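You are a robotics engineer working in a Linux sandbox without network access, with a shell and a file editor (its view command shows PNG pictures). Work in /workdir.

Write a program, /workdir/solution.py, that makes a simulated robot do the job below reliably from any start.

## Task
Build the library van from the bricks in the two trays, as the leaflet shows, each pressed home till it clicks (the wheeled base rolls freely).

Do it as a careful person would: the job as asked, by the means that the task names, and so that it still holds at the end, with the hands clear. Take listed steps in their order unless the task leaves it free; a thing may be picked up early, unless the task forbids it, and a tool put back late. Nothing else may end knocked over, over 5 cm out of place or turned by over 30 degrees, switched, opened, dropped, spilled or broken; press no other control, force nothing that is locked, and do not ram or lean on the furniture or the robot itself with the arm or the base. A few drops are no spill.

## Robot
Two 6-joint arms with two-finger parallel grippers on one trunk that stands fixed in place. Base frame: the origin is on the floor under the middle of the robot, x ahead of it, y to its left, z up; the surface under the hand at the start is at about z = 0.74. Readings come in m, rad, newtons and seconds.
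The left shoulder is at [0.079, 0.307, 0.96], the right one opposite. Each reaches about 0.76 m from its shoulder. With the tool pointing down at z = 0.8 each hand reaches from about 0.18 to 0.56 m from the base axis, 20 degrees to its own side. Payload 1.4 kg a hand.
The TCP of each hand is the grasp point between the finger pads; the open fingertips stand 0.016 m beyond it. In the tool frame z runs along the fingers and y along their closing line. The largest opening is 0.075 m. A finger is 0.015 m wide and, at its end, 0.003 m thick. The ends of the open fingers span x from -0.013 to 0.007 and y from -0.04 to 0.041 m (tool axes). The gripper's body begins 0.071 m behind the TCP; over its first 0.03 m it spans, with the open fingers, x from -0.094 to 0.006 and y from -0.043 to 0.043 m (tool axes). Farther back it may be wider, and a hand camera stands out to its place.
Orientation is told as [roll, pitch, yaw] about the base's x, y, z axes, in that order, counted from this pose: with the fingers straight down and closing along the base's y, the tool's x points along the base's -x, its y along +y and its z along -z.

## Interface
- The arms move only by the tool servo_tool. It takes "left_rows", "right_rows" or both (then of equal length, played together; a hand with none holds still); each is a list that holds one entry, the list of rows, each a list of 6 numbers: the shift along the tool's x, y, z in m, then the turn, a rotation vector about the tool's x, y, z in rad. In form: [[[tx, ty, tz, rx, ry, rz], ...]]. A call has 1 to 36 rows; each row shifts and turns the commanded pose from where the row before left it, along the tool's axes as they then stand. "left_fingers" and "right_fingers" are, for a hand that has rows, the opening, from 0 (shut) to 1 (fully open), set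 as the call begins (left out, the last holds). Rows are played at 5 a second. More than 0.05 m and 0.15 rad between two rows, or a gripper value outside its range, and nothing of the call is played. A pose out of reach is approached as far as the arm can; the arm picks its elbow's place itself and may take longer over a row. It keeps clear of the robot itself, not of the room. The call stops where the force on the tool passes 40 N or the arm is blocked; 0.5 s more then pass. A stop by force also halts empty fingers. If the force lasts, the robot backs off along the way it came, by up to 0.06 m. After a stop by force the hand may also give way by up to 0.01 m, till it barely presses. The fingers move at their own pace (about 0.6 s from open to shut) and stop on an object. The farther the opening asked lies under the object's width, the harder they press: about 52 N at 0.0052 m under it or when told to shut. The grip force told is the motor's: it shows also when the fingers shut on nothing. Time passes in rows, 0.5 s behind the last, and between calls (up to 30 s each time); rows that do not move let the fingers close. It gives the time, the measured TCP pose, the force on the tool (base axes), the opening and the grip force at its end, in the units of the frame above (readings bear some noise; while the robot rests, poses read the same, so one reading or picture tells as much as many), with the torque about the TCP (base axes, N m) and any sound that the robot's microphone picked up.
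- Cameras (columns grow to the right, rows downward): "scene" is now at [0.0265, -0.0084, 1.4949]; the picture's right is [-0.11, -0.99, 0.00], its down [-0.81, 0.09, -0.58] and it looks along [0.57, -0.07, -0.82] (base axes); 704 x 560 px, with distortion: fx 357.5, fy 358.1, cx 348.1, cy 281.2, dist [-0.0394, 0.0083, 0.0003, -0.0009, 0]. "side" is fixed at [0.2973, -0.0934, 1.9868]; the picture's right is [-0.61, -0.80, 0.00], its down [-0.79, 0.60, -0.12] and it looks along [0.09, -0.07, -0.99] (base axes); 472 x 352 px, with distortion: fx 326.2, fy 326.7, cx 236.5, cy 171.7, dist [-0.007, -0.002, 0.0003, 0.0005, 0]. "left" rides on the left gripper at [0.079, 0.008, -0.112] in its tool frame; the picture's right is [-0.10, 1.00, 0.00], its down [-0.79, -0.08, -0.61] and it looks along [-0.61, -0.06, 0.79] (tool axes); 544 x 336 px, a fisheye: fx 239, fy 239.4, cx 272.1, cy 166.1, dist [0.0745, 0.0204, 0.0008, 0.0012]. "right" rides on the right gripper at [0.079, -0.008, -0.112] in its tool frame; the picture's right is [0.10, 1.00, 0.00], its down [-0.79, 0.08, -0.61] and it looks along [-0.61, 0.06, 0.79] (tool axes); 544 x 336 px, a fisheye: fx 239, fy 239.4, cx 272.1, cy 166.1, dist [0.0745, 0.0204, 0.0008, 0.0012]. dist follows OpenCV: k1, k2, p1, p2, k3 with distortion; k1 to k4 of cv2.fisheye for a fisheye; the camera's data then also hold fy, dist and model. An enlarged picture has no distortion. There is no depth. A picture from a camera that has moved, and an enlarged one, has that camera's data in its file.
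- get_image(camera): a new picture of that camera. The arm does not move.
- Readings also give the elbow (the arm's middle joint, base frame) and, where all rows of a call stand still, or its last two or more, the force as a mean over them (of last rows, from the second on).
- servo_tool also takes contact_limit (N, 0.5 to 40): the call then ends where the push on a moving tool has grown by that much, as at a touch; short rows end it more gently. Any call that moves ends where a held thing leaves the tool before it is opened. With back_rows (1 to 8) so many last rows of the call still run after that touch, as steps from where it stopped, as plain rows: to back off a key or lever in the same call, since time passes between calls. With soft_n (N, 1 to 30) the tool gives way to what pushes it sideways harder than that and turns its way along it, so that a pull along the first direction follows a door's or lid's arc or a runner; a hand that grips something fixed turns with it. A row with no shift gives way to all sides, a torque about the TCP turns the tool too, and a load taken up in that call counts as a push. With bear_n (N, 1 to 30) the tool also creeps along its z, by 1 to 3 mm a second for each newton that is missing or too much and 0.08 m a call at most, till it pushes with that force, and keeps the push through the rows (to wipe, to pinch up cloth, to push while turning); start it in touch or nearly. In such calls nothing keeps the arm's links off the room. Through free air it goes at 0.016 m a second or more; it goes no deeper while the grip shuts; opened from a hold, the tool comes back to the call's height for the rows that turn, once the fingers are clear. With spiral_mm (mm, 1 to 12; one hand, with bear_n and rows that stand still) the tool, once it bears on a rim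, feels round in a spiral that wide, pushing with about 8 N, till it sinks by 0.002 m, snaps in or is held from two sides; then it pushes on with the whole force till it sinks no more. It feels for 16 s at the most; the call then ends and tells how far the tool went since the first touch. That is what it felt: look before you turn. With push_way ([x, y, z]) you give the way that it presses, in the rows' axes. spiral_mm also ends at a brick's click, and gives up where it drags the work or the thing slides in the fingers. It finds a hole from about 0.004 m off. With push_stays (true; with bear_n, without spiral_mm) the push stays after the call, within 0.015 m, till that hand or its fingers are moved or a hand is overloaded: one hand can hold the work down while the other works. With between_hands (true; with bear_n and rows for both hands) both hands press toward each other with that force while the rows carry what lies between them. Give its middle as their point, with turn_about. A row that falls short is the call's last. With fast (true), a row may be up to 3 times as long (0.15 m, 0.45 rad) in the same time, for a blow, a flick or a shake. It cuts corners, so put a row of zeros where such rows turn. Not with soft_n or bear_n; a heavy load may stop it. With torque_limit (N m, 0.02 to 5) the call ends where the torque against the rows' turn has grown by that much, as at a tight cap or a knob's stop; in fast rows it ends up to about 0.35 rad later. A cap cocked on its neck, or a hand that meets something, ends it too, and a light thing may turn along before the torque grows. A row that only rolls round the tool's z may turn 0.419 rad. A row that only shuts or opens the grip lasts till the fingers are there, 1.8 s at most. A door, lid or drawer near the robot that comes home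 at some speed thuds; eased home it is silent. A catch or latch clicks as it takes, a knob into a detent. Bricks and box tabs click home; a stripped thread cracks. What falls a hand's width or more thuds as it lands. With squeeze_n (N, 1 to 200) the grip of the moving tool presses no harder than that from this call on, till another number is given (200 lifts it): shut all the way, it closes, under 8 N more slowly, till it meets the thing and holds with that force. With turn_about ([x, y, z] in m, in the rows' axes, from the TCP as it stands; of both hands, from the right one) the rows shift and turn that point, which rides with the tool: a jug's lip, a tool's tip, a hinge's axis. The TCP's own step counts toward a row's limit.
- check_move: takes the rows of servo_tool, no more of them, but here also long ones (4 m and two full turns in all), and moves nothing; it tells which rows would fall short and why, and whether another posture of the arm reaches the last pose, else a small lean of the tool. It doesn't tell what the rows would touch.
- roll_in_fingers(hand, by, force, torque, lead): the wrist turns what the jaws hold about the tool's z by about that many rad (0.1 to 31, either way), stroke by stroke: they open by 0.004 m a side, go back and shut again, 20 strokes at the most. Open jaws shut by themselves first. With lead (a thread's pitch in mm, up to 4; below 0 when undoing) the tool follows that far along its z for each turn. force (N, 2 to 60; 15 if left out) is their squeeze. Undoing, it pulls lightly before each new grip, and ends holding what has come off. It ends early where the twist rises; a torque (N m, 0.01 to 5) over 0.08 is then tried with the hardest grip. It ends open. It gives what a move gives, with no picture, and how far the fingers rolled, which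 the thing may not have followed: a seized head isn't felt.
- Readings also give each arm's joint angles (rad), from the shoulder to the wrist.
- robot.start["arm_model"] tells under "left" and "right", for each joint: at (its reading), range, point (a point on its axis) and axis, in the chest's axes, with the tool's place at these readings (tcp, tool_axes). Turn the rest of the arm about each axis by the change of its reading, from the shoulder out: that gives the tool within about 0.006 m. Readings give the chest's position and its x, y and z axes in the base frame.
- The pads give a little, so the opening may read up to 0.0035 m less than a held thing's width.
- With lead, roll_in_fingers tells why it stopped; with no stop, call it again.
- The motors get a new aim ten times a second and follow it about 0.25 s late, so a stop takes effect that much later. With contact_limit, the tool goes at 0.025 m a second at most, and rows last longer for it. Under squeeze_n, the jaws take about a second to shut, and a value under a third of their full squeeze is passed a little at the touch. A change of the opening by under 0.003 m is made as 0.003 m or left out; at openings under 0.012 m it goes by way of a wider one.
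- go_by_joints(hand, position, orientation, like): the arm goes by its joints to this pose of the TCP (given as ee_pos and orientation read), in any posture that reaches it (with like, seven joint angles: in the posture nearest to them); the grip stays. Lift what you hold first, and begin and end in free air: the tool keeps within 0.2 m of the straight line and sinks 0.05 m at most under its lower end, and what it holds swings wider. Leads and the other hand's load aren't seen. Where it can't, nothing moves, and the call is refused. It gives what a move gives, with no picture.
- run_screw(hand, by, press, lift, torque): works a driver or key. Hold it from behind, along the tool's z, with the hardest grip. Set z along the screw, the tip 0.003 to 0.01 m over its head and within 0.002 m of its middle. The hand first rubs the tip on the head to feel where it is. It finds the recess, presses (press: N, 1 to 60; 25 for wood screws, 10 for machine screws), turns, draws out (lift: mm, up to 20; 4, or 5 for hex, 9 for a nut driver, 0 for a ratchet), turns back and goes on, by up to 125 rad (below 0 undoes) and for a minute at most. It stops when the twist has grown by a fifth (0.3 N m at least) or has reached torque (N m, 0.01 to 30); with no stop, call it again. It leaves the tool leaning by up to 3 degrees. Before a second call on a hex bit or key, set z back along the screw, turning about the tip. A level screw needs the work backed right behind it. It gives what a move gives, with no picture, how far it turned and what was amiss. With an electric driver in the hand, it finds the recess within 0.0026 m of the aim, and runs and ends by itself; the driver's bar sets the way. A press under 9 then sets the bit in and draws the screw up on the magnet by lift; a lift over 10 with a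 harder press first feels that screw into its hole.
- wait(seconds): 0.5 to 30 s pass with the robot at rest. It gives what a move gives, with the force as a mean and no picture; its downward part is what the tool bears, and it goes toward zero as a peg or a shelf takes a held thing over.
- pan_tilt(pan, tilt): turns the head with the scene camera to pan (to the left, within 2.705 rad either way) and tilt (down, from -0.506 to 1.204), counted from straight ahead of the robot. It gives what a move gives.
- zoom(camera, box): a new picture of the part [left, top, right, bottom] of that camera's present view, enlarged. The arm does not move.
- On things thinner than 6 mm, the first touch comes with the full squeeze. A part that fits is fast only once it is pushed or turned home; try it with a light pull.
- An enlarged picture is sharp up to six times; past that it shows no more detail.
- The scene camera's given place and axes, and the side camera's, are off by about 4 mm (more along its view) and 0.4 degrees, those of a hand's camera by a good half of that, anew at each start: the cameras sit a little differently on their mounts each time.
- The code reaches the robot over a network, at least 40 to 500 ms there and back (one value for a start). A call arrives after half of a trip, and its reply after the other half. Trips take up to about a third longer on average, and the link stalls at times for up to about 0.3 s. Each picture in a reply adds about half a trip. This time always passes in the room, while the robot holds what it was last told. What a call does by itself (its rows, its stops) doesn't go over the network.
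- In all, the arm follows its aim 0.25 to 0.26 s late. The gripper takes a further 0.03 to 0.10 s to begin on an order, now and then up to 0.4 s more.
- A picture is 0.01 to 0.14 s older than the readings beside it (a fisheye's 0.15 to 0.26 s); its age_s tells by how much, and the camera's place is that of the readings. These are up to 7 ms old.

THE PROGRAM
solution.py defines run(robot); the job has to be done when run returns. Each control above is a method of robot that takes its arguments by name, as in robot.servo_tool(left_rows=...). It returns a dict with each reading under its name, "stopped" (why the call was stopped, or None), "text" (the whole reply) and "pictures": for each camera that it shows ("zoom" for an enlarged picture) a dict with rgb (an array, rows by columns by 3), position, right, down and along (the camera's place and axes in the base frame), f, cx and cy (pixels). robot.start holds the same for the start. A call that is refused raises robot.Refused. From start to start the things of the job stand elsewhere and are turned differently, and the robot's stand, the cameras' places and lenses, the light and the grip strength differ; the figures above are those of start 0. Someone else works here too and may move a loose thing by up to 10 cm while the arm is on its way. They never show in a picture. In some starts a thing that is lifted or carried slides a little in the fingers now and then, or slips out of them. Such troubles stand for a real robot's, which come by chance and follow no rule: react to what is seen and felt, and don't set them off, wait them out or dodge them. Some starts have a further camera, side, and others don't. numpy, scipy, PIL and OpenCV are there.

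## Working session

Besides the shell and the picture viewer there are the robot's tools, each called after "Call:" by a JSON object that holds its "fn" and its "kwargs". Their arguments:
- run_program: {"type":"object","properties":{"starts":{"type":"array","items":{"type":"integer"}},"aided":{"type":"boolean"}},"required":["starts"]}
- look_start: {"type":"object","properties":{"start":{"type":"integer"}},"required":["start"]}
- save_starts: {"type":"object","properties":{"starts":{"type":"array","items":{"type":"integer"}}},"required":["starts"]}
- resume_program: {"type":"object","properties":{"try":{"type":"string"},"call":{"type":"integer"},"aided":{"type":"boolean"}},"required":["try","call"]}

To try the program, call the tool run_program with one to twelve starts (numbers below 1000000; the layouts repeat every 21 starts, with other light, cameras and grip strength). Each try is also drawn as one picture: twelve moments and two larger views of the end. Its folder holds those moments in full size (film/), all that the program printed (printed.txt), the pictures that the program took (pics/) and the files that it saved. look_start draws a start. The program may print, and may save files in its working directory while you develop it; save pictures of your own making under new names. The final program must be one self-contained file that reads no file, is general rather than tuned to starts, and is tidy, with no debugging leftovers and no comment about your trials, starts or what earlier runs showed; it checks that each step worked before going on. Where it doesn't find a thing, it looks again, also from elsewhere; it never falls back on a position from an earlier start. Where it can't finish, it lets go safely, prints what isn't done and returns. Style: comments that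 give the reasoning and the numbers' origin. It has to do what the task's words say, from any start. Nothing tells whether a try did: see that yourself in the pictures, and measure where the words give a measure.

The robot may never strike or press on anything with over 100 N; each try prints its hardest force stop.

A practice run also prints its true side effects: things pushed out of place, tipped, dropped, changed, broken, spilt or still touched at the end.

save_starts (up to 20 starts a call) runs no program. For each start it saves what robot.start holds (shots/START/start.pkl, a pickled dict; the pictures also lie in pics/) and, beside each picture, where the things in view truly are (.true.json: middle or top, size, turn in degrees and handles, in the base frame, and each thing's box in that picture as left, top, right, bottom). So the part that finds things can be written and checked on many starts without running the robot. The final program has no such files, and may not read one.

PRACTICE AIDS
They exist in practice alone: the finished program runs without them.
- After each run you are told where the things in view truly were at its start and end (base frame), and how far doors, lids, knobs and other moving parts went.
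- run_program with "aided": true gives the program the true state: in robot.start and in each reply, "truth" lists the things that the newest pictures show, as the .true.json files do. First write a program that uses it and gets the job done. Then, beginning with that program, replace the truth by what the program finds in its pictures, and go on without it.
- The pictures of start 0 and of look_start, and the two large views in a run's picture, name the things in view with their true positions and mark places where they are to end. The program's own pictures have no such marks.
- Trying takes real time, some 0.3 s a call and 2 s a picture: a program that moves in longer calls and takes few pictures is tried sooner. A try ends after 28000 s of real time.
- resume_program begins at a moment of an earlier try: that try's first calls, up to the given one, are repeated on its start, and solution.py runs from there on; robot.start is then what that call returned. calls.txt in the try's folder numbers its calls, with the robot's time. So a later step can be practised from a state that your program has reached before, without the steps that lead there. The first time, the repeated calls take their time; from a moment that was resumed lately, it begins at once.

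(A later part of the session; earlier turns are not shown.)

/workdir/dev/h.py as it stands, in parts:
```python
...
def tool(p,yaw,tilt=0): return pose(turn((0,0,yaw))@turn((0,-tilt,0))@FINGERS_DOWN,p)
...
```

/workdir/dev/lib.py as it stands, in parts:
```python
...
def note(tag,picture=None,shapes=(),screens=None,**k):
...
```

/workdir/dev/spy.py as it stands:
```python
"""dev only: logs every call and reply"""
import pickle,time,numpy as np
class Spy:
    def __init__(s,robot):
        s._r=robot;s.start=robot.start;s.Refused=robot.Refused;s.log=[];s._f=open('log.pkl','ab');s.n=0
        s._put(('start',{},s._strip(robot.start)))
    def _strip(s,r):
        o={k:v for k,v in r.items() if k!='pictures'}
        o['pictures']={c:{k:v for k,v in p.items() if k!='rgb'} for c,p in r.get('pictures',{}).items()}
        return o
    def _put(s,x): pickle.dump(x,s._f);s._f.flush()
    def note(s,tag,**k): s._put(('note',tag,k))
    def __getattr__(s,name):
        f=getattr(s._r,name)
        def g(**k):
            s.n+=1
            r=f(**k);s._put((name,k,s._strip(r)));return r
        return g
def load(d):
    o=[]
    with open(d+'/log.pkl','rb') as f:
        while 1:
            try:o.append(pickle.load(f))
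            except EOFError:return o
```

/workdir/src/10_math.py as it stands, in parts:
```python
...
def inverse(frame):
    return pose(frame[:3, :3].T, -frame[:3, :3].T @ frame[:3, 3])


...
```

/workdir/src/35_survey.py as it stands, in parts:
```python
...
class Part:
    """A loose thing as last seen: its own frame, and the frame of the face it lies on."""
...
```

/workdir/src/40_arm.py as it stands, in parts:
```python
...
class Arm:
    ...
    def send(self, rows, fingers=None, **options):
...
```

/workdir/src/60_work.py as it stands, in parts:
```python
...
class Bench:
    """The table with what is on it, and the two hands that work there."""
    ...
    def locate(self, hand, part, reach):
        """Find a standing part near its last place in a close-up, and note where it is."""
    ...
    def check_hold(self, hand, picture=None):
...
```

```bash
cd /workdir && cat src/50_plan.py src/60_work.py dev/lib.py dev/h.py dev/e8.py
```

```text
# ---------------------------------------------------------------------------
# Grips and free ways
# ---------------------------------------------------------------------------

def face_points(corners, spacing):
    """Points all over a four-cornered face."""
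    a, b, c, d = corners
    across = int(max(np.linalg.norm(b - a), np.linalg.norm(c - d)) / spacing) + 2
    along = int(max(np.linalg.norm(d - a), np.linalg.norm(c - b)) / spacing) + 2
    return np.linspace(np.linspace(a, b, across), np.linspace(d, c, across), along).reshape(-1, 3)


def box_points(corners, spacing):
    faces = ((0, 1, 3, 2), (4, 5, 7, 6), (0, 1, 5, 4), (2, 3, 7, 6), (0, 2, 6, 4), (1, 3, 7, 5))
    return np.vstack([face_points(corners[list(face)], spacing) for face in faces])


def finger_points():
    sections = finger_sections(0, 1)
    return np.unique(np.vstack([face_points((a[i - 1], a[i], b[i], b[i - 1]), spacing * MM)
                                for a, b, spacing in zip(sections, sections[1:], (3.5, 5, 10, 14))
                                for i in range(4)]).round(5), axis=0)


FINGER_POINTS = finger_points()
HOUSING_POINTS = np.vstack([box_points(box, 0.016) for box in HOUSING])


def gripper_points(opening):
    finger = FINGER_POINTS + (0, opening / 2, 0)
    return np.vstack([finger, finger * (1, -1, 1), HOUSING_POINTS])


def bounds(shape, grow=0.0):
    return box_corners(shape.low - grow, shape.high + grow)


class Obstacles:
    """What the gripper must not touch, apart from the level it stands over."""

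    def __init__(self, solids):
        self.solids = solids
        self.lows = np.array([hull.min(0) for hull in solids.hulls]).reshape(-1, 3)
        self.highs = np.array([hull.max(0) for hull in solids.hulls]).reshape(-1, 3)

    def distance(self, points, far=0.03):
        """Each point's distance from the nearest obstacle, up to `far`."""
        nearest = np.full(len(points), far)
        for index in np.flatnonzero(((self.lows < points.max(0) + far) & (self.highs > points.min(0) - far)).all(1)):
            planes = self.solids.planes[index]
            nearest = np.minimum(nearest, (planes[:, :3] @ points.T + planes[:, 3:]).max(0))
        return nearest

    def room(self, tool, opening, level=TABLE):
        """The gripper's clearance. Its far end counts as nearer: a slight tilt moves that most."""
        local = gripper_points(opening)
        points = apply(tool, local)
        allowance = np.clip(-local[:, 2], 0, 0.08) * 0.05
        above = np.where(local[:, 2] < 0, points[:, 2] - level, np.inf)
        return float((np.minimum(self.distance(points), above) - allowance).min())


def pointing(yaw, tilt=0.0, lean=0.0):
    """The tool's axes. At yaw 0 it closes along y and has its camera toward -x;
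    tilt swings the fingers toward +x, lean toward +y."""
    return turn((0, 0, yaw)) @ turn((lean, 0, 0)) @ turn((0, -tilt, 0)) @ FINGERS_DOWN


class Grip:
    """A way to hold a part: the tool's pose in the part's frame, and the width between the pads."""

    def __init__(self, tool, width, cost):
        self.tool, self.width, self.cost = tool, width, cost


def grips_for(kind, tilts=(0,), leans=(0,), skews=(0,), offsets=(0,)):
    """Grips on two opposite upright faces, the cheapest first (angles in degrees, offsets in mm)."""
    shape = SHAPES[kind]
    body = np.vstack(shape.bodies.hulls[:1] if kind == "base" else shape.bodies.hulls)
    size, sloped, grips = np.ptp(body, axis=0), kind.startswith("slope"), []
    for quarter in range(0, 360, 15 if kind == "round 1x1" else 90):
        length, width = size[:2] if quarter % 180 == 0 else size[1::-1]
        by_toe = sloped and quarter % 180 > 0
        top = DIM["toe"] * MM if by_toe else body[:, 2].max()
        face = turn((0, 0, quarter * DEG))
        for tilt, lean, skew, offset in itertools.product(tilts, leans, skews, offsets):
            cost = abs(tilt) / 30 + abs(lean) / 8 + abs(skew) / 10 + abs(offset) / 15 + by_toe
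            tilt, lean, skew, offset = tilt * DEG, lean * DEG, skew * DEG, offset * MM
            span = width / math.cos(skew) + min(length, 0.025) * abs(math.tan(skew))
            span = span * math.cos(lean) + min(size[2], 0.015) * abs(math.sin(lean))
            if span > 0.0665 or abs(offset) > length / 2 - 6 * MM:
                continue
            # The tips go 13 mm down the faces, which keeps them 2 mm over the studs that a
            # brick is set among, or on a plate to 1 mm over whatever it lies on.
            lowest = 1 * MM + FINGER_FRONT * abs(math.sin(tilt)) + (span / 2 + 8 * MM) * abs(math.sin(lean))
            depth = (20 if kind.startswith("window") else 13) * MM * (0.6 + 0.4 * math.cos(tilt))
            rise = width / 2 * abs(math.tan(lean))      # of the upper finger over the middle
            height = max(lowest, top - depth - rise)
            if top - height - rise * math.cos(lean) < (5 if lean else 1) * MM:
                continue
            # The pad's middle lies behind the tip, and a little away from the camera.
            under = min(top - height, depth)
            tip = (offset + under * (0.5 * math.tan(tilt) - 0.08),
                   (top - height - min(size[2], under) / 2) * math.tan(lean), height)
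            tip = face @ tip - (4 * MM * (sloped and not by_toe), 0, 0)
            axes = pointing(quarter * DEG + skew, tilt, lean)
            grips.append(Grip(pose(axes, tip) @ shift(z=-FINGERTIP), span, cost))
    return sorted(grips, key=lambda grip: grip.cost)


# ---------------------------------------------------------------------------
# Handling the parts
# ---------------------------------------------------------------------------

PARKED = np.array([-0.5, -0.1, 1.62, 1.3, 1.57, 0])     # the right arm; clear of the head's view
SAFE_HEIGHT = TABLE + 0.17      # of the TCP: a held window passes over the finished van


class Trouble(Exception):
    """A step did not work out."""


class Bench:
    """The table with what is on it, and the two hands that work there."""

    def __init__(self, robot):
        self.robot = robot
        self.hands = [Hand(robot, name) for name in ("left", "right")]
        self.furniture, self.parts = None, []

    def obstacles(self, *ignored):
        solids = self.furniture.solids()
        for part in self.parts:
            if not any(part is other for other in ignored):
                solids += (part.shape.solids if part.kind == "base" else Solids([bounds(part.shape)])).moved(part.frame)
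        return Obstacles(solids)

    def raised(self, hand, joints):
        """Joint angles that hold the tool as these do, but high up and, if need be, nearer."""
        tool = hand.tool_at(joints)
        inward = (hand.link.points[0] - tool[:3, 3]) * (1, 1, 0)
        for share in np.arange(0, 0.5, 0.04):
            lifted = hand.joints_for(shift(*inward * share) @ shift(z=max(0, SAFE_HEIGHT - tool[2, 3])) @ tool)
            if lifted is not None:
                return lifted
        return joints + (0, -0.3, 0, 0, 0, 0)

    def way_room(self, hand, path, obstacles):
        room = np.inf
        for joints in path:
            tool = hand.tool_at(joints)
            room = min(room, obstacles.room(tool, hand.opening if hand.held else FULL_OPENING))
            if hand.held:
                points = apply(tool @ hand.hold, box_points(bounds(hand.held.shape), 0.008))
                room = min(room, obstacles.distance(points).min(), points[:, 2].min() - TABLE)
        return room

    def travel(self, hand, goal, **options):
        """Go to these joint angles by the shortest of a few ways that keeps clear."""
        start, obstacles = hand.joints, self.obstacles(hand.held)
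        up, over = self.raised(hand, start), self.raised(hand, goal)
        ready = np.r_[(start[0] + goal[0]) / 2, PARKED[1:5], (start[5] + goal[5]) / 2]
        enough = min(0.02, 0.8 * self.way_room(hand, [start, goal], obstacles))
        ways = []
        for stations in ([], [over], [up], [up, over], [up, ready, over]):
            path = joint_path(start, *stations, goal)
            fine = np.linspace(np.array([start] + path[:-1]), np.array(path), 3)[1:].reshape(-1, 6)
            ways.append((self.way_room(hand, fine, obstacles), path))
            if ways[-1][0] >= enough:
                break
        if not hand.follow(max(ways, key=lambda way: way[0])[1], **options):
            raise Trouble(f"the {hand.name} arm was stopped on its way")

    def park(self, hand):
        goal = PARKED * (1 if hand.name == "right" else 1, 1, 1, 1, 1, 1)
        if np.abs(hand.joints - goal).max() > 0.05:
            if self.furniture is None:
                hand.follow(joint_path(hand.joints, goal))
            else:
                self.travel(hand, goal)

    def screens(self, hand, target):
        """All that may hide the target from the hand's camera."""
        solids = hand.finger_screens()
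        for part in self.parts:
            if part is not target and part is not hand.held and np.linalg.norm(part.middle - target.middle) < 0.13:
                solids += part.shape.bodies.moved(part.frame)
        if hand.held and hand.held is not target:
            solids += hand.held.shape.solids.moved(hand.tool @ hand.hold)
        return solids

    def locate(self, hand, part, reach):
        """Find a standing part near its last place in a close-up, and note where it is."""
        rough = len(hand.sightings) < 2     # the hand's errors are still unknown
        reach = max(reach, 0.025 * rough)
        picture = hand.look(apply(part.frame, part.shape.corners), reach)
        screens = self.screens(hand, part)
        guesses = [shift(z=dz) @ part.frame @ spin(z=yaw * DEG)
                   for yaw in ((-8, -4, 0, 4, 8) if reach > 8 * MM else (0,))
                   for dz in ((-0.01, 0, 0.01) if rough else (0,))]
        spread = [0.01] * 3 + [0.1] * 3 if rough else [0.005] * 3 + [0.02, 0.02, 0.1]
        fits = [refine(picture, part.shape, guess, spread, 3 * MM, screens)
                for _, guess in search(picture, part.shape, guesses, reach, screens)[:4]]
        if not fits:
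            return False
        fit = max(fits, key=lambda fit: fit.score)
        fit = refine(picture, part.shape, fit.frame, spread, 1.2 * MM, screens)
        note("locate", hand=hand.name, part=str(part), score=fit.score, miss=inverse(part.frame) @ fit.frame,
             picture=picture, shapes=[(part.shape, fit.frame)], screens=screens)
        if fit.score < 0.25:
            return False
        level = flat(*part.frame[:2, 3], self.furniture.level(fit.frame[:3, 3]), yaw_of(part.frame))
        if part.seen_as is None:
            part.seen_as = (level, (5 * MM, 5 * MM, 1.0), object())
        part.frame = hand.learn(fit.frame, *part.seen_as)
        return True

    def opening_for(self, part, grip, obstacles):
        """The opening that leaves the fingers most room on both sides, and that room."""
        tool, level = part.frame @ grip.tool, part.frame[2, 3]
        best = (-1, 0)
        for gap in (7 * MM, 4.5 * MM, 2.5 * MM):
            opening = min(FULL_OPENING, grip.width + 2 * gap)
            room = min(obstacles.room(tool @ shift(z=-back), opening, level) for back in (0, 0.02, 0.045))
            best = max(best, (min(room, (opening - grip.width) / 2), opening))
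            if room > gap:
                break
        return best[::-1]

    def pick(self, hand, part, grip):
        obstacles = self.obstacles(part)
        opening, _ = self.opening_for(part, grip, obstacles)
        self.travel(hand, hand.joints_for(part.frame @ grip.tool @ shift(z=-0.055), 0), fingers=FULL_OPENING)
        if not self.locate(hand, part, 0.015):
            raise Trouble(f"the {part} is not where it was")
        for _ in range(3):
            above = part.frame @ grip.tool @ shift(z=-0.028)
            hand.glide(above, fingers=opening)
            if not self.locate(hand, part, 5 * MM):
                raise Trouble(f"the {part} is not where it was")
            miss = twist_of(inverse(part.frame @ grip.tool @ shift(z=-0.028)) @ hand.tool)
            note("above", miss=pose_of(miss))
            if np.abs(miss[:2]).max() < 2.5 * MM:
                break
        hand.glide(part.frame @ grip.tool, step=0.006)
        note("at grip", miss=inverse(part.frame @ grip.tool) @ hand.tool, force=hand.force)
        hand.send([STILL] * 4, fingers=0)
        note("shut", miss=inverse(part.frame @ grip.tool) @ hand.tool, force=hand.force, opening=hand.opening)
        hand.held, hand.hold = part, inverse(hand.tool) @ part.frame
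        part.seen_as = None
        if not hand.glide(shift(z=0.03) @ hand.tool):
            hand.glide(hand.tool @ shift(z=-0.045))
        self.check_hold(hand)

    def check_hold(self, hand, picture=None):
        part = hand.held
        guess = hand.tool @ hand.hold
        picture = picture or hand.look(apply(guess, part.shape.corners), 6 * MM)
        screens = hand.finger_screens()
        spread = [0.004] * 3 + [0.08] * 3
        guesses = [guess, search(picture, part.shape, [guess], 5 * MM, screens)[0][1]]
        fit = max((refine(picture, part.shape, g, spread, 3 * MM, screens) for g in guesses), key=lambda f: f.score)
        fit = refine(picture, part.shape, fit.frame, spread, 1.2 * MM, screens)
        note("hold", score=fit.score, miss=inverse(guess) @ fit.frame, picture=picture, opening=hand.opening,
             shapes=[(part.shape, fit.frame)], screens=screens)
        hand.hold = inverse(hand.tool) @ fit.frame

    def put_down(self, hand, frame):
        part, tool = hand.held, frame @ inverse(hand.hold)
        self.travel(hand, hand.joints_for(shift(z=0.03) @ tool, 0))
        self.check_hold(hand)
        tool = frame @ inverse(hand.hold)
        hand.glide(shift(z=-1 * MM) @ tool, step=0.006)
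        note("down", miss=inverse(tool) @ hand.tool, force=hand.force)
        part.frame = hand.tool @ hand.hold
        part.frame = flat(*part.frame[:2, 3], frame[2, 3], yaw_of(part.frame))
        hand.held = None
        hand.send([STILL] * 2, fingers=hand.opening + 0.016)
        hand.glide(hand.tool @ shift(z=-0.045))
        self.locate(hand, part, 8 * MM)
import glob as _g
for _f in sorted(_g.glob('/workdir/src/*.py')): exec(compile(open(_f).read(),_f,'exec'))
np.set_printoptions(precision=3,suppress=True,linewidth=170)
import os as _os
_N=[0];SPY=[None];VERBOSE=[True]
def _ts(T):
    t=twist_of(T);return '['+' '.join('%.1f'%v for v in np.r_[t[:3]*1e3,t[3:]/DEG])+']'
def note(tag,picture=None,shapes=(),screens=None,**k):
    n=SPY[0].n if SPY[0] else 0
    def f(v):
        if isinstance(v,np.ndarray): return _ts(v) if v.shape==(4,4) else '['+' '.join('%.3g'%x for x in v.ravel())+']'
        return '%.3g'%v if isinstance(v,float) else str(v)
    with open('notes.txt','a') as o: print(n,tag,*[f'{a}={f(v)}' for a,v in k.items()],file=o)
    if picture is not None:
        _os.makedirs('fits',exist_ok=True);im=picture.rgb[:,:,::-1].copy()
        for i,(shape,frame) in enumerate(shapes):
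            e=visible_edges(picture,shape,frame,screens[i] if isinstance(screens,list) else screens)
            for u in picture.project(apply(frame,e[:,:3]))[0]:
                if abs(u).max()<5000: cv2.circle(im,(int(u[0]*16),int(u[1]*16)),12,[(0,0,255),(255,0,255),(255,100,0)][i%3],-1,cv2.LINE_AA,4)
        for c,w in(((255,255,255),3),((0,0,0),1)): cv2.putText(im,f'{n} {tag}',(4,16),0,.55,c,w,cv2.LINE_AA)
        _N[0]+=1;cv2.imwrite(f'fits/{n:04d}_{_N[0]%10}.jpg',im)
from lib import *
from spy import Spy
KIND={'wheeled base':'base','two-by-four brick':'brick 2x4','one-by-two brick':'brick 1x2','two-by-four building plate':'plate 2x4','two-by-four sloped brick':'slope 2x4','one-by-two window frame':'window 1x2','one-by-four window frame':'window 1x4'}
def truth_parts(things):
    out=[]
    for t in things:
        c,n=t['name'].split(' ',1)
        if n in KIND: out.append(Part(KIND[n],c,flat(t['centre'][0],t['centre'][1],t['foot_top_z'][0],t['yaw']*DEG)))
    return out
def tool(p,yaw,tilt=0): return pose(turn((0,0,yaw))@turn((0,-tilt,0))@FINGERS_DOWN,p)
PARK=np.array([-.5,-.1,1.62,1.3,1.57,0])
import sys; sys.path.insert(0,'/workdir/dev')
from h import *
import lib
def run(robot):
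    robot=Spy(robot);SPY[0]=robot
    B=Bench(robot)
    for h in B.hands: B.park(h)
    robot.pan_tilt(pan=0,tilt=1.0)
    r=robot.get_image(camera='scene')
    B.furniture=Furniture(r['pictures']['scene']);B.parts=truth_parts(r['truth'])
    for h in B.hands:
        m=h.mount;f=h.find_own_fingers();note('fingers',score=f.score,change=h.mount@inverse(m))
    base=[p for p in B.parts if p.kind=='base'][0]
    def choose(p,grips,hands):
        ob=B.obstacles(p)
        for g in grips:
            for h in hands:
                if h.joints_for(p.frame@g.tool,.08) is not None and h.joints_for(p.frame@g.tool@shift(z=-.055),.04) is not None and B.opening_for(p,g,ob)[1]>.003: return h,g
        return None,None
    h,g=choose(base,grips_for('base',(0,10,20,30,40),(0,-10,10,-18,18)),B.hands)
    B.pick(h,base,g)
    ob=B.obstacles(base);best=[]
    for x in np.arange(.32,.44,.01):
        for y in np.arange(-.1,.11,.02):
            for yaw in(0,np.pi):
                F=flat(x,y,TABLE,yaw)
                if h.joints_for(F@inverse(h.hold),.08) is not None and x-.065>B.furniture.front: best.append((min(.012,ob.distance(apply(F,box_points(bounds(base.shape),.008))).min())-.02*abs(y)-.02*abs(x-.36),x,y,yaw))
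    _,x,y,yaw=max(best);note('site',b=np.array(max(best)))
    B.put_down(h,flat(x,y,TABLE,yaw));B.park(h)
    if yaw: base.frame=base.frame@spin(z=np.pi)
    base.seen_as=None
    P=[p for p in B.parts if p.kind=='brick 2x4']
    slot=flat(PITCH,0,DIM['deck']*MM,np.pi/2)
    done=False
    for p in P:
        for h in B.hands:
            for sl in(slot,slot@spin(z=np.pi)):
                G=[g for g in grips_for(p.kind) if g.width>.06 and h.joints_for(base.frame@sl@g.tool,.1) is not None]
                hh,g=choose(p,G,[h])
                if g: done=True;break
            if done:break
        if done:break
    B.pick(h,p,g)
    def tgt(z): return base.frame@sl@shift(z=z)@inverse(h.hold)
    B.travel(h,h.joints_for(tgt(.03),0))
    B.locate(h,base,.012);B.check_hold(h)
    for z in(.012,.007,.007):
        h.glide(tgt(z),step=.005);B.locate(h,base,.004);B.check_hold(h)
        note('hover',miss=inverse(base.frame@sl)@h.tool@h.hold)
    import pickle;pickle.dump(dict(hand=h.name,st={k:v for k,v in h.__dict__.items() if k not in('robot','held')},base=base.frame,sl=sl,fu=B.furniture,n=robot.n),open('state.pkl','wb'))
    for n in(3,8,15,25,35):
        h.send([STILL]*8,bear_n=n);note('bear',n=n,F=h.force,stop=h.reply['stopped'],extra={k:v for k,v in h.reply.items() if not k.startswith(('left','right','chest','head','text','pict','truth'))})
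        B.locate(h,base,.012);B.check_hold(h)
        note('   ',miss=inverse(base.frame@sl)@h.tool@h.hold,base=base.frame)
```

```bash
cd /workdir && cat dev/spy.py dev/c7.py dev/util.py dev/mont.py dev/s2.py dev/p1.py; ls runs/010_start9 runs/010_start9/fits; cat runs/010_start9/notes.txt; cat runs/010_start9/calls.txt | cut -c1-150 | tail -50
```

```text
"""dev only: logs every call and reply"""
import pickle,time,numpy as np
class Spy:
    def __init__(s,robot):
        s._r=robot;s.start=robot.start;s.Refused=robot.Refused;s.log=[];s._f=open('log.pkl','ab');s.n=0
        s._put(('start',{},s._strip(robot.start)))
    def _strip(s,r):
        o={k:v for k,v in r.items() if k!='pictures'}
        o['pictures']={c:{k:v for k,v in p.items() if k!='rgb'} for c,p in r.get('pictures',{}).items()}
        return o
    def _put(s,x): pickle.dump(x,s._f);s._f.flush()
    def note(s,tag,**k): s._put(('note',tag,k))
    def __getattr__(s,name):
        f=getattr(s._r,name)
        def g(**k):
            s.n+=1
            r=f(**k);s._put((name,k,s._strip(r)));return r
        return g
def load(d):
    o=[]
    with open(d+'/log.pkl','rb') as f:
        while 1:
            try:o.append(pickle.load(f))
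            except EOFError:return o
import sys; sys.path.insert(0,'/workdir/dev')
from util import *
def replay(d,h):
    L=load(d);st=L[0][2];link=Linkage(st,h)
    q=np.array(st[h+'_joint angles'])[JOINTS];T=link.forward(q);out=[]
    for l in L[1:]:
        if l[0]=='servo_tool' and h+'_rows' in l[1]:
            A=[]
            for r in l[1][h+'_rows'][0]: T=T@pose_of(np.array(r));A.append(link.solve(T))
            out.append((np.array(A),np.array(l[2][h+'_joint angles'])[JOINTS],l[2],l[1]))
    return link,q,out
if __name__=='__main__':
    link,q,O=replay(sys.argv[1],sys.argv[2]);pa=q
    for i,(A,q2,r,k) in enumerate(O):
        if int(sys.argv[3])<=i<int(sys.argv[4]):
            f=lambda v:' '.join('%5.0f'%x for x in v*1e3)
            print('%3d n%2d daim'%(i,len(A)),f(A[-1]-pa),'| dq',f(q2-q),'| lead',f(A[-1]-q2),'| F',np.array(r[sys.argv[2]+'_contact_force']))
        q=q2;pa=A[-1]
import glob,json,os
from lib import *
import lib
from spy import load
from mont import mont
def picdata(png):
    d=json.load(open(png[:-4]+'.json'));d['rgb']=cv2.imread(png)[:,:,::-1].copy();return d
def draw(pic,items,screens=None,im=None,up=1):
    im=cv2.resize(pic.rgb[:,:,::-1].copy(),None,fx=up,fy=up,interpolation=cv2.INTER_CUBIC) if im is None else im
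    for k,(shape,frame) in enumerate(items):
        e=visible_edges(pic,shape,frame,screens)
        for u in pic.project(apply(frame,e[:,:3]))[0]:
            cv2.circle(im,(int(((u[0]+.5)*up-.5)*16),int(((u[1]+.5)*up-.5)*16)),14,[(0,0,255),(255,0,255),(255,100,0)][k%3],-1,cv2.LINE_AA,4)
    return im
def txt(im,s,p=(4,16),c=(0,0,0)):
    cv2.putText(im,s,p,0,.5,(255,255,255),3,cv2.LINE_AA);cv2.putText(im,s,p,0,.5,c,1,cv2.LINE_AA);return im
def ts(T): 
    t=twist_of(T);return np.r_[t[:3]*1e3,t[3:]/DEG].round(2)
import sys,cv2,numpy as np
def mont(ims,cols,out,scale=1.0):
    ims=[cv2.imread(i) if isinstance(i,str) else i for i in ims]
    if scale!=1: ims=[cv2.resize(i,None,fx=scale,fy=scale,interpolation=cv2.INTER_CUBIC if scale>1 else cv2.INTER_AREA) for i in ims]
    h=max(i.shape[0] for i in ims);w=max(i.shape[1] for i in ims)
    rows=(len(ims)+cols-1)//cols
    M=np.zeros((rows*h,cols*w,3),np.uint8)
    for k,i in enumerate(ims):
        M[k//cols*h:k//cols*h+i.shape[0],k%cols*w:k%cols*w+i.shape[1]]=i
    cv2.imwrite(out,M)
if __name__=='__main__':
    mont(sys.argv[4:],int(sys.argv[2]),sys.argv[1],float(sys.argv[3]))
import sys,time,pickle,collections; sys.path.insert(0,'/workdir/dev')
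from util import *
W=[('black','base')]+[('teal','brick 2x4')]*3+[('teal','slope 2x4')]+[(c,'brick 1x2') for c in('red','yellow','blue','green','purple','orange')]+[('white','window 1x2')]*2+[('white','window 1x4')]*2+[('teal','plate 2x4')]*2+[('white','plate 3x4')]+[('yellow','slope 2x2')]*2+[('orange','round 1x1')]
ims=[]
for s in (0,1,3,5,6,8):
    t=time.time()
    fu=Furniture(picdata(sorted(glob.glob(f'runs/005_start{s}/pics/*_scene.png'))[1]))
    print(s,'front %.3f'%fu.front,'leaflet',fu.leaflet.ravel(),[(T[:2,3],round(yaw_of(T)/DEG,1),h) for T,h in fu.trays])
    pic=Picture(stitch([picdata(f) for f in sorted(glob.glob(f'runs/005_start{s}/pics/*_zoom.png'))[:8]]))
    P=find_parts(pic,fu,W)
    c=collections.Counter((p.colour,p.kind) for p in P);w=collections.Counter(W)
    print('  %.1fs'%(time.time()-t),'missing',dict(w-c),'extra',dict(c-w),' '.join('%s%s:%.2f/%d'%(p.colour[0],p.kind[0]+p.kind[-3::2],p.score,p.evidence) for p in P))
    th={}
    for f in glob.glob(f'shots/{s}/pics/*.true.json'):
        for t in json.load(open(f))['things']: th[(t['name'],tuple(t['centre']))]=t
    e=np.array([min((p.middle-t['centre'] for p in P),key=np.linalg.norm) for t in th.values()])*1e3
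    print('  err',e.mean(0),e.std(0),abs(e-e.mean(0)).max(0))
    im=draw(pic,[(p.shape,p.frame) for p in P])
    for T,h in fu.trays: cv2.polylines(im,[pic.project(apply(T,[(a*h[0],b*h[1],TRAY_RIM_TOP) for a,b in((1,1),(1,-1),(-1,-1),(-1,1))]))[0].astype(np.int32)],True,(255,0,0))
    cv2.polylines(im,[pic.project(np.c_[fu.leaflet,[.74,.74]])[0].astype(np.int32),pic.project(np.array([(fu.front,y,.74) for y in(-.5,.5)]))[0].astype(np.int32)],False,(255,0,0),2)
    ims.append(im[150:1000,150:2350])
mont([ims[2],ims[5]],1,'dev/m1.png',.8)
import sys; sys.path.insert(0,'/workdir/dev')
from util import *; from h import *
import pickle,time
st=pickle.load(open('shots/0/start.pkl','rb'))
class R: start=st
H={h:Hand(R,h) for h in('left','right')}
print(len(gripper_points(.05)))
GR={k:grips_for(k,(0,10,20,30,40,46,52,58),(0,-10,10,-18,18),(0,-12,12,-25,25,-35,35),(0,-10,-20)) for k in SHAPES};print({k:len(v) for k,v in GR.items()})
for s in range(20):
    th={}
    for f in glob.glob(f'shots/{s}/pics/*.true.json'):
        for t in json.load(open(f))['things']: th[(t['name'],tuple(t['centre']))]=t
    P=truth_parts(th.values());out=[]
    for p in P:
        ob=Obstacles(Solids([apply(o.frame,bounds(o.shape)) for o in P if o is not p]))
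        best=None
        for g in GR[p.kind]:
            T=p.frame@g.tool
            if any(h.joints_for(T,.06) is not None for h in H.values()) and ob.room(T,min(.075,g.width+.012),p.frame[2,3])>.002: best=g;break
        out.append('%s%s'%('B' if p.kind=='base' else '', ('%.1f'%best.cost if best.cost else '')+(str((p.kind,p.middle[:2].round(2).tolist(),round(yaw_of(p.frame)/DEG),(best.tool[:3,2]).round(2).tolist())) if best.cost>2.5 else '') if best else '--%s(%.2f %.2f %d)'%(p.kind,*p.middle[:2],yaw_of(p.frame)/DEG)))
    print(s,' '.join(out))
runs/010_start9:
calls.txt
film
film.png
fits
log.pkl
notes.txt
pics
printed.txt
solution.py
state.pkl

runs/010_start9/fits:
0008_1.jpg
0010_2.jpg
0012_3.jpg
0014_4.jpg
0018_5.jpg
0020_6.jpg
0024_7.jpg
0027_8.jpg
0029_9.jpg
0031_0.jpg
0035_1.jpg
0037_2.jpg
0038_3.jpg
0040_4.jpg
0041_5.jpg
0043_6.jpg
0044_7.jpg
0046_8.jpg
0047_9.jpg
0049_0.jpg
0050_1.jpg
0052_2.jpg
0053_3.jpg
0055_4.jpg
0056_5.jpg
0058_6.jpg
0059_7.jpg
5 fingers score=0.348 change=[-0.0 0.0 0.0 0.0 0.0 0.0]
6 fingers score=0.392 change=[2.3 0.7 2.3 0.0 0.0 -0.0]
8 locate hand=left part=black base score=0.346 miss=[-8.7 -4.4 1.5 -2.6 1.9 0.6]
10 locate hand=left part=black base score=0.307 miss=[2.6 0.4 0.6 0.3 -0.1 -0.5]
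10 above miss=[6.1 -1.4 3.9 0.4 0.5 -0.9]
12 locate hand=left part=black base score=0.351 miss=[-1.3 0.3 -0.7 -0.2 -0.0 0.4]
12 above miss=[-1.3 -4.8 4.5 0.5 0.6 0.9]
14 locate hand=left part=black base score=0.344 miss=[0.6 -1.3 -0.8 -0.1 0.1 -0.3]
14 above miss=[5.1 -1.5 3.5 0.8 0.2 -0.8]
15 at grip miss=[-4.1 -3.9 -12.3 -0.5 0.2 0.1] force=[-3.3 2.7 6.5]
16 shut miss=[-5.7 1.7 -11.4 -1.8 0.0 0.2] force=[-6 2.6 6.6] opening=0.0594
18 hold score=0.0721 miss=[-0.2 2.1 0.2 1.9 -0.1 0.3] opening=0.0594
18 site b=[0.00726 0.43 0.02 0]
20 hold score=0.371 miss=[8.2 -0.9 -0.3 -2.0 -0.2 0.1] opening=0.0594
21 down miss=[1.8 1.5 -1.1 -0.2 0.2 -0.4] force=[-1.7 2.4 4.2]
24 locate hand=left part=black base score=0.435 miss=[1.1 0.7 -0.0 -0.4 -0.3 0.1]
27 locate hand=left part=teal brick 2x4 score=0.578 miss=[-8.6 0.7 -1.2 -0.2 -0.1 -0.3]
29 locate hand=left part=teal brick 2x4 score=0.555 miss=[-0.4 -0.3 -0.1 -0.2 -0.1 0.1]
29 above miss=[-1.7 2.6 3.7 -0.4 -0.6 -0.0]
31 locate hand=left part=teal brick 2x4 score=0.548 miss=[0.8 -0.4 -1.1 -0.1 -0.1 0.2]
31 above miss=[-0.3 -0.6 -0.1 0.3 -0.2 0.4]
32 at grip miss=[0.1 2.4 2.3 -0.5 0.1 -0.2] force=[-0.1 0.4 2.2]
33 shut miss=[0.0 2.7 2.7 -0.5 0.1 -0.2] force=[1.3 0.2 2.7] opening=0.0629
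35 hold score=0.481 miss=[0.4 -0.2 0.8 -0.4 0.3 -0.1] opening=0.0629
37 locate hand=left part=black base score=0.379 miss=[-5.6 2.7 2.2 0.7 0.3 0.9]
38 hold score=0.512 miss=[-0.0 0.1 0.0 0.0 -0.2 0.1] opening=0.0629
40 locate hand=left part=black base score=0.378 miss=[1.4 -1.6 -2.1 -0.4 0.3 -0.4]
41 hold score=0.525 miss=[-0.0 -0.0 0.0 -0.1 0.0 -0.0] opening=0.0629
41 hover miss=[3.4 3.5 11.7 -0.3 -0.7 0.6]
43 locate hand=left part=black base score=0.386 miss=[-1.1 0.1 0.9 0.2 -0.1 0.1]
44 hold score=0.538 miss=[-0.0 -0.0 0.0 -0.1 0.1 -0.0] opening=0.0629
44 hover miss=[2.8 2.8 4.2 0.6 0.1 -0.3]
46 locate hand=left part=black base score=0.38 miss=[-0.6 1.6 -0.2 -0.2 -0.1 0.0]
47 hold score=0.532 miss=[0.0 0.0 0.1 0.0 -0.0 0.0] opening=0.0629
47 hover miss=[-0.1 2.4 4.8 0.5 -0.5 0.1]
48 bear n=3 F=[5.6 -3.5 6.7] stop=None extra={'stopped': None, 'time': 83.6}
49 locate hand=left part=black base score=0.356 miss=[1.1 -1.3 -1.1 0.1 -0.3 -0.1]
50 hold score=0.534 miss=[-0.0 -0.0 -0.0 -0.0 0.0 -0.0] opening=0.0629
50     miss=[-0.1 2.4 4.9 0.5 -0.3 0.2] base=[426.4 22.9 739.0 -0.0 -0.3 -0.1]
51 bear n=8 F=[5.5 -3.3 9.1] stop=None extra={'stopped': None, 'time': 87.4}
52 locate hand=left part=black base score=0.358 miss=[-0.7 0.4 -1.3 0.0 0.2 0.0]
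53 hold score=0.535 miss=[0.0 0.0 0.0 -0.0 -0.0 0.0] opening=0.0629
53     miss=[-0.1 2.5 4.8 0.4 -0.4 0.2] base=[425.6 23.4 738.0 0.0 -0.1 -0.1]
54 bear n=15 F=[5 -2.1 13] stop=None extra={'stopped': None, 'time': 91.1}
55 locate hand=left part=black base score=0.365 miss=[0.9 -0.6 -0.5 0.2 0.6 -0.2]
56 hold score=0.535 miss=[-0.0 -0.0 -0.0 0.0 0.0 -0.0] opening=0.0629
56     miss=[-0.2 2.3 3.9 -0.9 0.3 0.4] base=[426.5 22.8 737.7 0.2 0.4 -0.3]
57 bear n=25 F=[3.6 -2 22.4] stop=None extra={'stopped': None, 'time': 94.8}
58 locate hand=left part=black base score=0.375 miss=[-1.2 0.8 -0.4 0.0 0.0 0.0]
59 hold score=0.538 miss=[0.0 0.0 0.0 0.0 -0.0 0.0] opening=0.0629
59     miss=[-0.2 2.3 3.9 -1.0 0.4 0.4] base=[425.1 23.6 737.6 0.2 0.4 -0.2]
10 18.3 s zoom
11 20.2 s servo_tool
12 20.6 s zoom
13 22.3 s servo_tool
14 22.6 s zoom
15 25.2 s servo_tool
16 27.3 s servo_tool
17 29.4 s servo_tool
18 29.7 s zoom
19 37.1 s servo_tool
20 37.5 s zoom
21 39.8 s servo_tool
22 41.3 s servo_tool
23 43.5 s servo_tool
24 43.9 s zoom
25 49.0 s servo_tool
26 54.1 s servo_tool
27 54.4 s zoom
28 56.5 s servo_tool
29 56.8 s zoom
30 58.4 s servo_tool
31 58.8 s zoom
32 61.3 s servo_tool
33 63.2 s servo_tool
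34 65.2 s servo_tool
35 65.5 s zoom
36 71.3 s servo_tool
37 71.6 s zoom
38 72.4 s zoom
39 74.5 s servo_tool
40 74.8 s zoom
41 75.4 s zoom
42 77.2 s servo_tool
43 77.6 s zoom
44 78.2 s zoom
45 79.9 s servo_tool
46 80.2 s zoom
47 80.9 s zoom
48 83.6 s servo_tool
49 83.9 s zoom
50 84.7 s zoom
51 87.4 s servo_tool
52 87.8 s zoom
53 88.5 s zoom
54 91.1 s servo_tool
55 91.5 s zoom
56 92.2 s zoom
57 94.8 s servo_tool
58 95.2 s zoom
59 95.9 s zoom
```

View /workdir/start0/pics/000_scene.png

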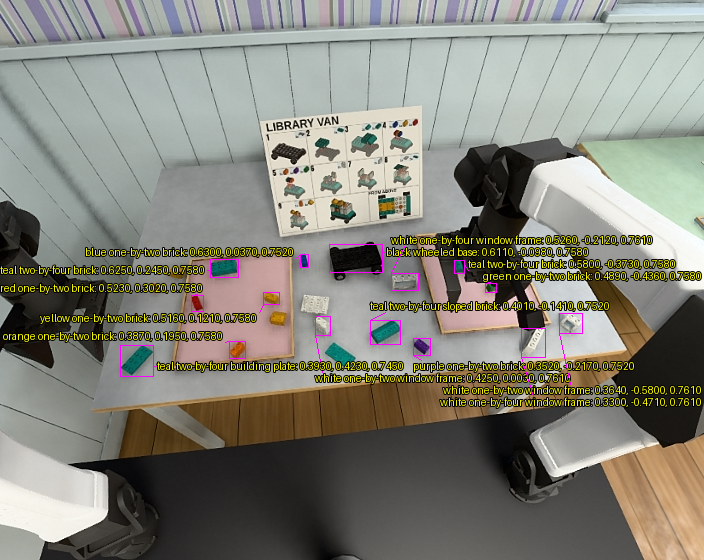

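```bash
cd /workdir && cat > dev/e9.py <<'EOF'
import sys; sys.path.insert(0,'/workdir/dev')
from h import *
import lib,pickle
def extra(r): return {k:v for k,v in r.items() if not k.startswith(('left','right','chest','head','text','pict','truth'))}
def run(robot):
    s0=pickle.load(open('/workdir/shots/9/start.pkl','rb'));cur=robot.start
    robot=Spy(robot);SPY[0]=robot;robot.start=s0
    B=Bench(robot);S=pickle.load(open('/workdir/runs/010_start9/state.pkl','rb'))
    h=[x for x in B.hands if x.name==S['hand']][0];h.__dict__.update(S['st']);B.furniture=S['fu']
    base=Part('base','black',S['base']);base.seen_as=h.sightings[-1][2:];p=Part('brick 2x4','teal',np.eye(4));h.held=p;B.parts=[base,p];sl=S['sl']
    def see():
        B.locate(h,base,.012);B.check_hold(h)
        note('   ',miss=inverse(base.frame@sl)@h.tool@h.hold,base=base.frame,tool=h.tool)
    see()
    h.send([STILL]*3,bear_n=25,spiral_mm=4);print(h.reply['text']);note('spiral',F=h.force,extra=extra(h.reply));see()
    h.send([STILL]*10,bear_n=30);print(h.reply['text']);note('bear',F=h.force,extra=extra(h.reply));see()
EOF
cp dev/e9.py solution.py
```

```text
(no output)
```

Call:
{"fn": "resume_program", "kwargs": {"try": "010_start9", "call": 45}}

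```text
start 9: the program ran to its end; ended at 105 s after 8 calls; force stops 0; side effects: van is still touched; picture: runs/011_start9/film.png
truly, at the start (base frame, m): black wheeled base middle [0.498, 0.054, 0.758], turned -87.0 degrees; teal two-by-four brick middle [0.521, -0.1, 0.752], turned 19.0 degrees; teal two-by-four brick middle [0.588, -0.358, 0.758], turned -21.0 degrees; teal two-by-four brick middle [0.461, 0.329, 0.758], turned -158.0 degrees; teal two-by-four sloped brick middle [0.276, -0.195, 0.752], turned -47.0 degrees; red one-by-two brick middle [0.352, 0.422, 0.758], turned -174.0 degrees; yellow one-by-two brick middle [0.543, 0.182, 0.752], turned 86.0 degrees; blue one-by-two brick middle [0.518, 0.549, 0.752], turned -90.0 degrees; green one-by-two brick middle [0.609, -0.26, 0.758], turned -57.0 degrees; purple one-by-two brick middle [0.567, -0.245, 0.758], turned -118.0 degrees; orange one-by-two brick middle [0.474, 0.399, 0.758], turned -37.0 degrees; white one-by-two window frame middle [0.306, -0.098, 0.761], turned 108.0 degrees; white one-by-two window frame middle [0.339, 0.053, 0.761], turned 164.0 degrees; white one-by-four window frame middle [0.335, -0.046, 0.761], turned -174.0 degrees; white one-by-four window frame middle [0.39, 0.116, 0.761], turned -67.0 degrees; teal two-by-four building plate middle [0.566, 0.373, 0.751], turned -99.0 degrees
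truly, at the end (base frame, m): black wheeled base middle [0.423, 0.027, 0.758], turned 0.0 degrees; teal two-by-four brick middle [0.521, -0.1, 0.752], turned 19.0 degrees; teal two-by-four brick middle [0.588, -0.358, 0.758], turned -21.0 degrees; teal two-by-four brick middle [0.435, 0.026, 0.788], turned 91.0 degrees; teal two-by-four sloped brick middle [0.276, -0.195, 0.752], turned -47.0 degrees; red one-by-two brick middle [0.352, 0.422, 0.758], turned -174.0 degrees; yellow one-by-two brick middle [0.543, 0.182, 0.752], turned 86.0 degrees; blue one-by-two brick middle [0.518, 0.549, 0.752], turned -90.0 degrees; green one-by-two brick middle [0.609, -0.26, 0.758], turned -57.0 degrees; purple one-by-two brick middle [0.567, -0.245, 0.758], turned -118.0 degrees; orange one-by-two brick middle [0.474, 0.399, 0.758], turned -37.0 degrees; white one-by-two window frame middle [0.306, -0.098, 0.761], turned 108.0 degrees; white one-by-two window frame middle [0.337, 0.053, 0.761], turned 164.0 degrees; white one-by-four window frame middle [0.335, -0.046, 0.761], turned -174.0 degrees; white one-by-four window frame middle [0.39, 0.116, 0.761], turned -67.0 degrees; teal two-by-four building plate middle [0.566, 0.373, 0.751], turned -99.0 degrees
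time: 99.5
left_ee_pos: [0.4363, 0.0302, 0.7974]
left_orientation: [0.044, 0.037, 0.025]
left_contact_force: [-4.4, 3.4, 7.4]
left_mean force: [0.97, 0.59, 9.08]
left_torque: [-0.19, -0.05, -0.02]
left_grip_width: 0.0629
left_grasp_force: 53.0
left_joint angles: [0.574, 1.157, 0.0, 0.775, 1.265, 1.587, 0.597]
left_elbow: [0.2801, 0.158, 1.0658]
right_ee_pos: [0.296, -0.4316, 1.0563]
right_orientation: [0.002, -0.34, -0.496]
right_contact_force: [2.3, -0.7, 2.2]
right_mean force: [3.11, -0.39, 2.04]
right_torque: [-0.01, 0.03, -0.02]
right_grip_width: 0.0751
right_grasp_force: 0.1
right_joint angles: [-0.51, -0.11, 0.0, 1.62, 1.293, 1.564, -0.012]
right_elbow: [0.0522, -0.2959, 1.2219]
left joints allow a turn about the tool's z of: [2.793, -1.396]
the left tool went since the first touch: [-0.0008, -0.0001, -0.0006]
chest position: [-0.0, 0.0, 0.96]
chest axes: [[1.0, 0.0, 0.0001], [0.0, 1.0, 0.0], [-0.0001, 0.0, 1.0]]
head pan, tilt: [0.0, 1.0]
time: 103.6
left_ee_pos: [0.4354, 0.0311, 0.7958]
left_orientation: [0.04, 0.035, 0.026]
left_contact_force: [1.9, -1.6, 25.1]
left_mean force: [2.03, -1.07, 18.03]
left_torque: [0.48, 0.06, 0.06]
left_grip_width: 0.0629
left_grasp_force: 53.2
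left_joint angles: [0.572, 1.141, 0.0, 0.81, 1.241, 1.585, 0.599]
left_elbow: [0.279, 0.1591, 1.07]
right_ee_pos: [0.296, -0.4316, 1.0563]
right_orientation: [0.002, -0.34, -0.496]
right_contact_force: [3.4, -0.5, 1.7]
right_mean force: [3.09, -0.26, 1.89]
right_torque: [-0.05, 0.04, -0.06]
right_grip_width: 0.0751
right_grasp_force: 0.1
right_joint angles: [-0.51, -0.11, 0.0, 1.62, 1.293, 1.564, -0.012]
right_elbow: [0.0522, -0.2959, 1.2219]
left joints allow a turn about the tool's z of: [2.793, -1.396]
chest position: [-0.0002, 0.0, 0.96]
chest axes: [[1.0, 0.0, 0.0004], [0.0, 1.0, 0.0], [-0.0004, 0.0, 1.0]]
head pan, tilt: [0.0, 1.0]
```

```bash
cd /workdir && cat runs/011_start9/notes.txt; ls runs/011_start9 runs/011_start9/fits; cat runs/011_start9/calls.txt | tail; python3 dev/mont.py dev/m1.png 3 1 runs/011_start9/fits/*.jpg
```

```text
1 locate hand=left part=black base score=0.377 miss=[0.0 -0.0 -0.1 0.0 -0.0 -0.0]
2 hold score=0.538 miss=[-0.0 -0.0 -0.0 0.0 0.0 -0.0] opening=0.0629
2     miss=[-0.1 2.4 4.8 0.5 -0.5 0.1] base=[425.4 24.0 739.9 -0.0 -0.1 0.1] tool=[438.1 26.0 795.5 0.8 -178.9 -1.8]
3 spiral F=[-4.4 3.4 7.4] extra={'stopped': None, 'time': 99.5, 'the left tool went since the first touch': [-0.0008, -0.0001, -0.0006]}
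4 locate hand=left part=black base score=0.377 miss=[0.6 0.4 -2.2 0.3 0.4 -0.0]
5 hold score=0.536 miss=[-0.0 -0.0 0.0 -0.0 0.0 0.0] opening=0.0629
5     miss=[-0.5 2.7 3.9 -1.0 0.3 0.6] base=[425.8 24.4 737.9 0.2 0.3 0.1] tool=[438.1 26.0 792.4 1.5 -180.0 -0.9]
6 bear F=[1.9 -1.6 25.1] extra={'stopped': None, 'time': 103.6}
7 locate hand=left part=black base score=0.383 miss=[-1.0 0.5 -1.1 0.0 0.0 0.1]
8 hold score=0.539 miss=[-0.0 0.0 0.0 0.0 -0.0 0.0] opening=0.0629
8     miss=[-0.5 2.6 4.0 -1.2 0.5 0.6] base=[424.6 24.9 737.1 0.2 0.3 0.2] tool=[436.8 26.6 791.7 -1.7 179.7 0.7]
runs/011_start9:
calls.txt
film
film.png
fits
log.pkl
notes.txt
pics
printed.txt
solution.py

runs/011_start9/fits:
0001_1.jpg
0002_2.jpg
0004_3.jpg
0005_4.jpg
0007_5.jpg
0008_6.jpg
44 78.2 s zoom
45 79.9 s servo_tool
46 80.2 s zoom
47 81.1 s zoom
48 99.5 s servo_tool
49 99.9 s zoom
50 100.5 s zoom
51 103.6 s servo_tool
52 103.9 s zoom
53 104.7 s zoom
```

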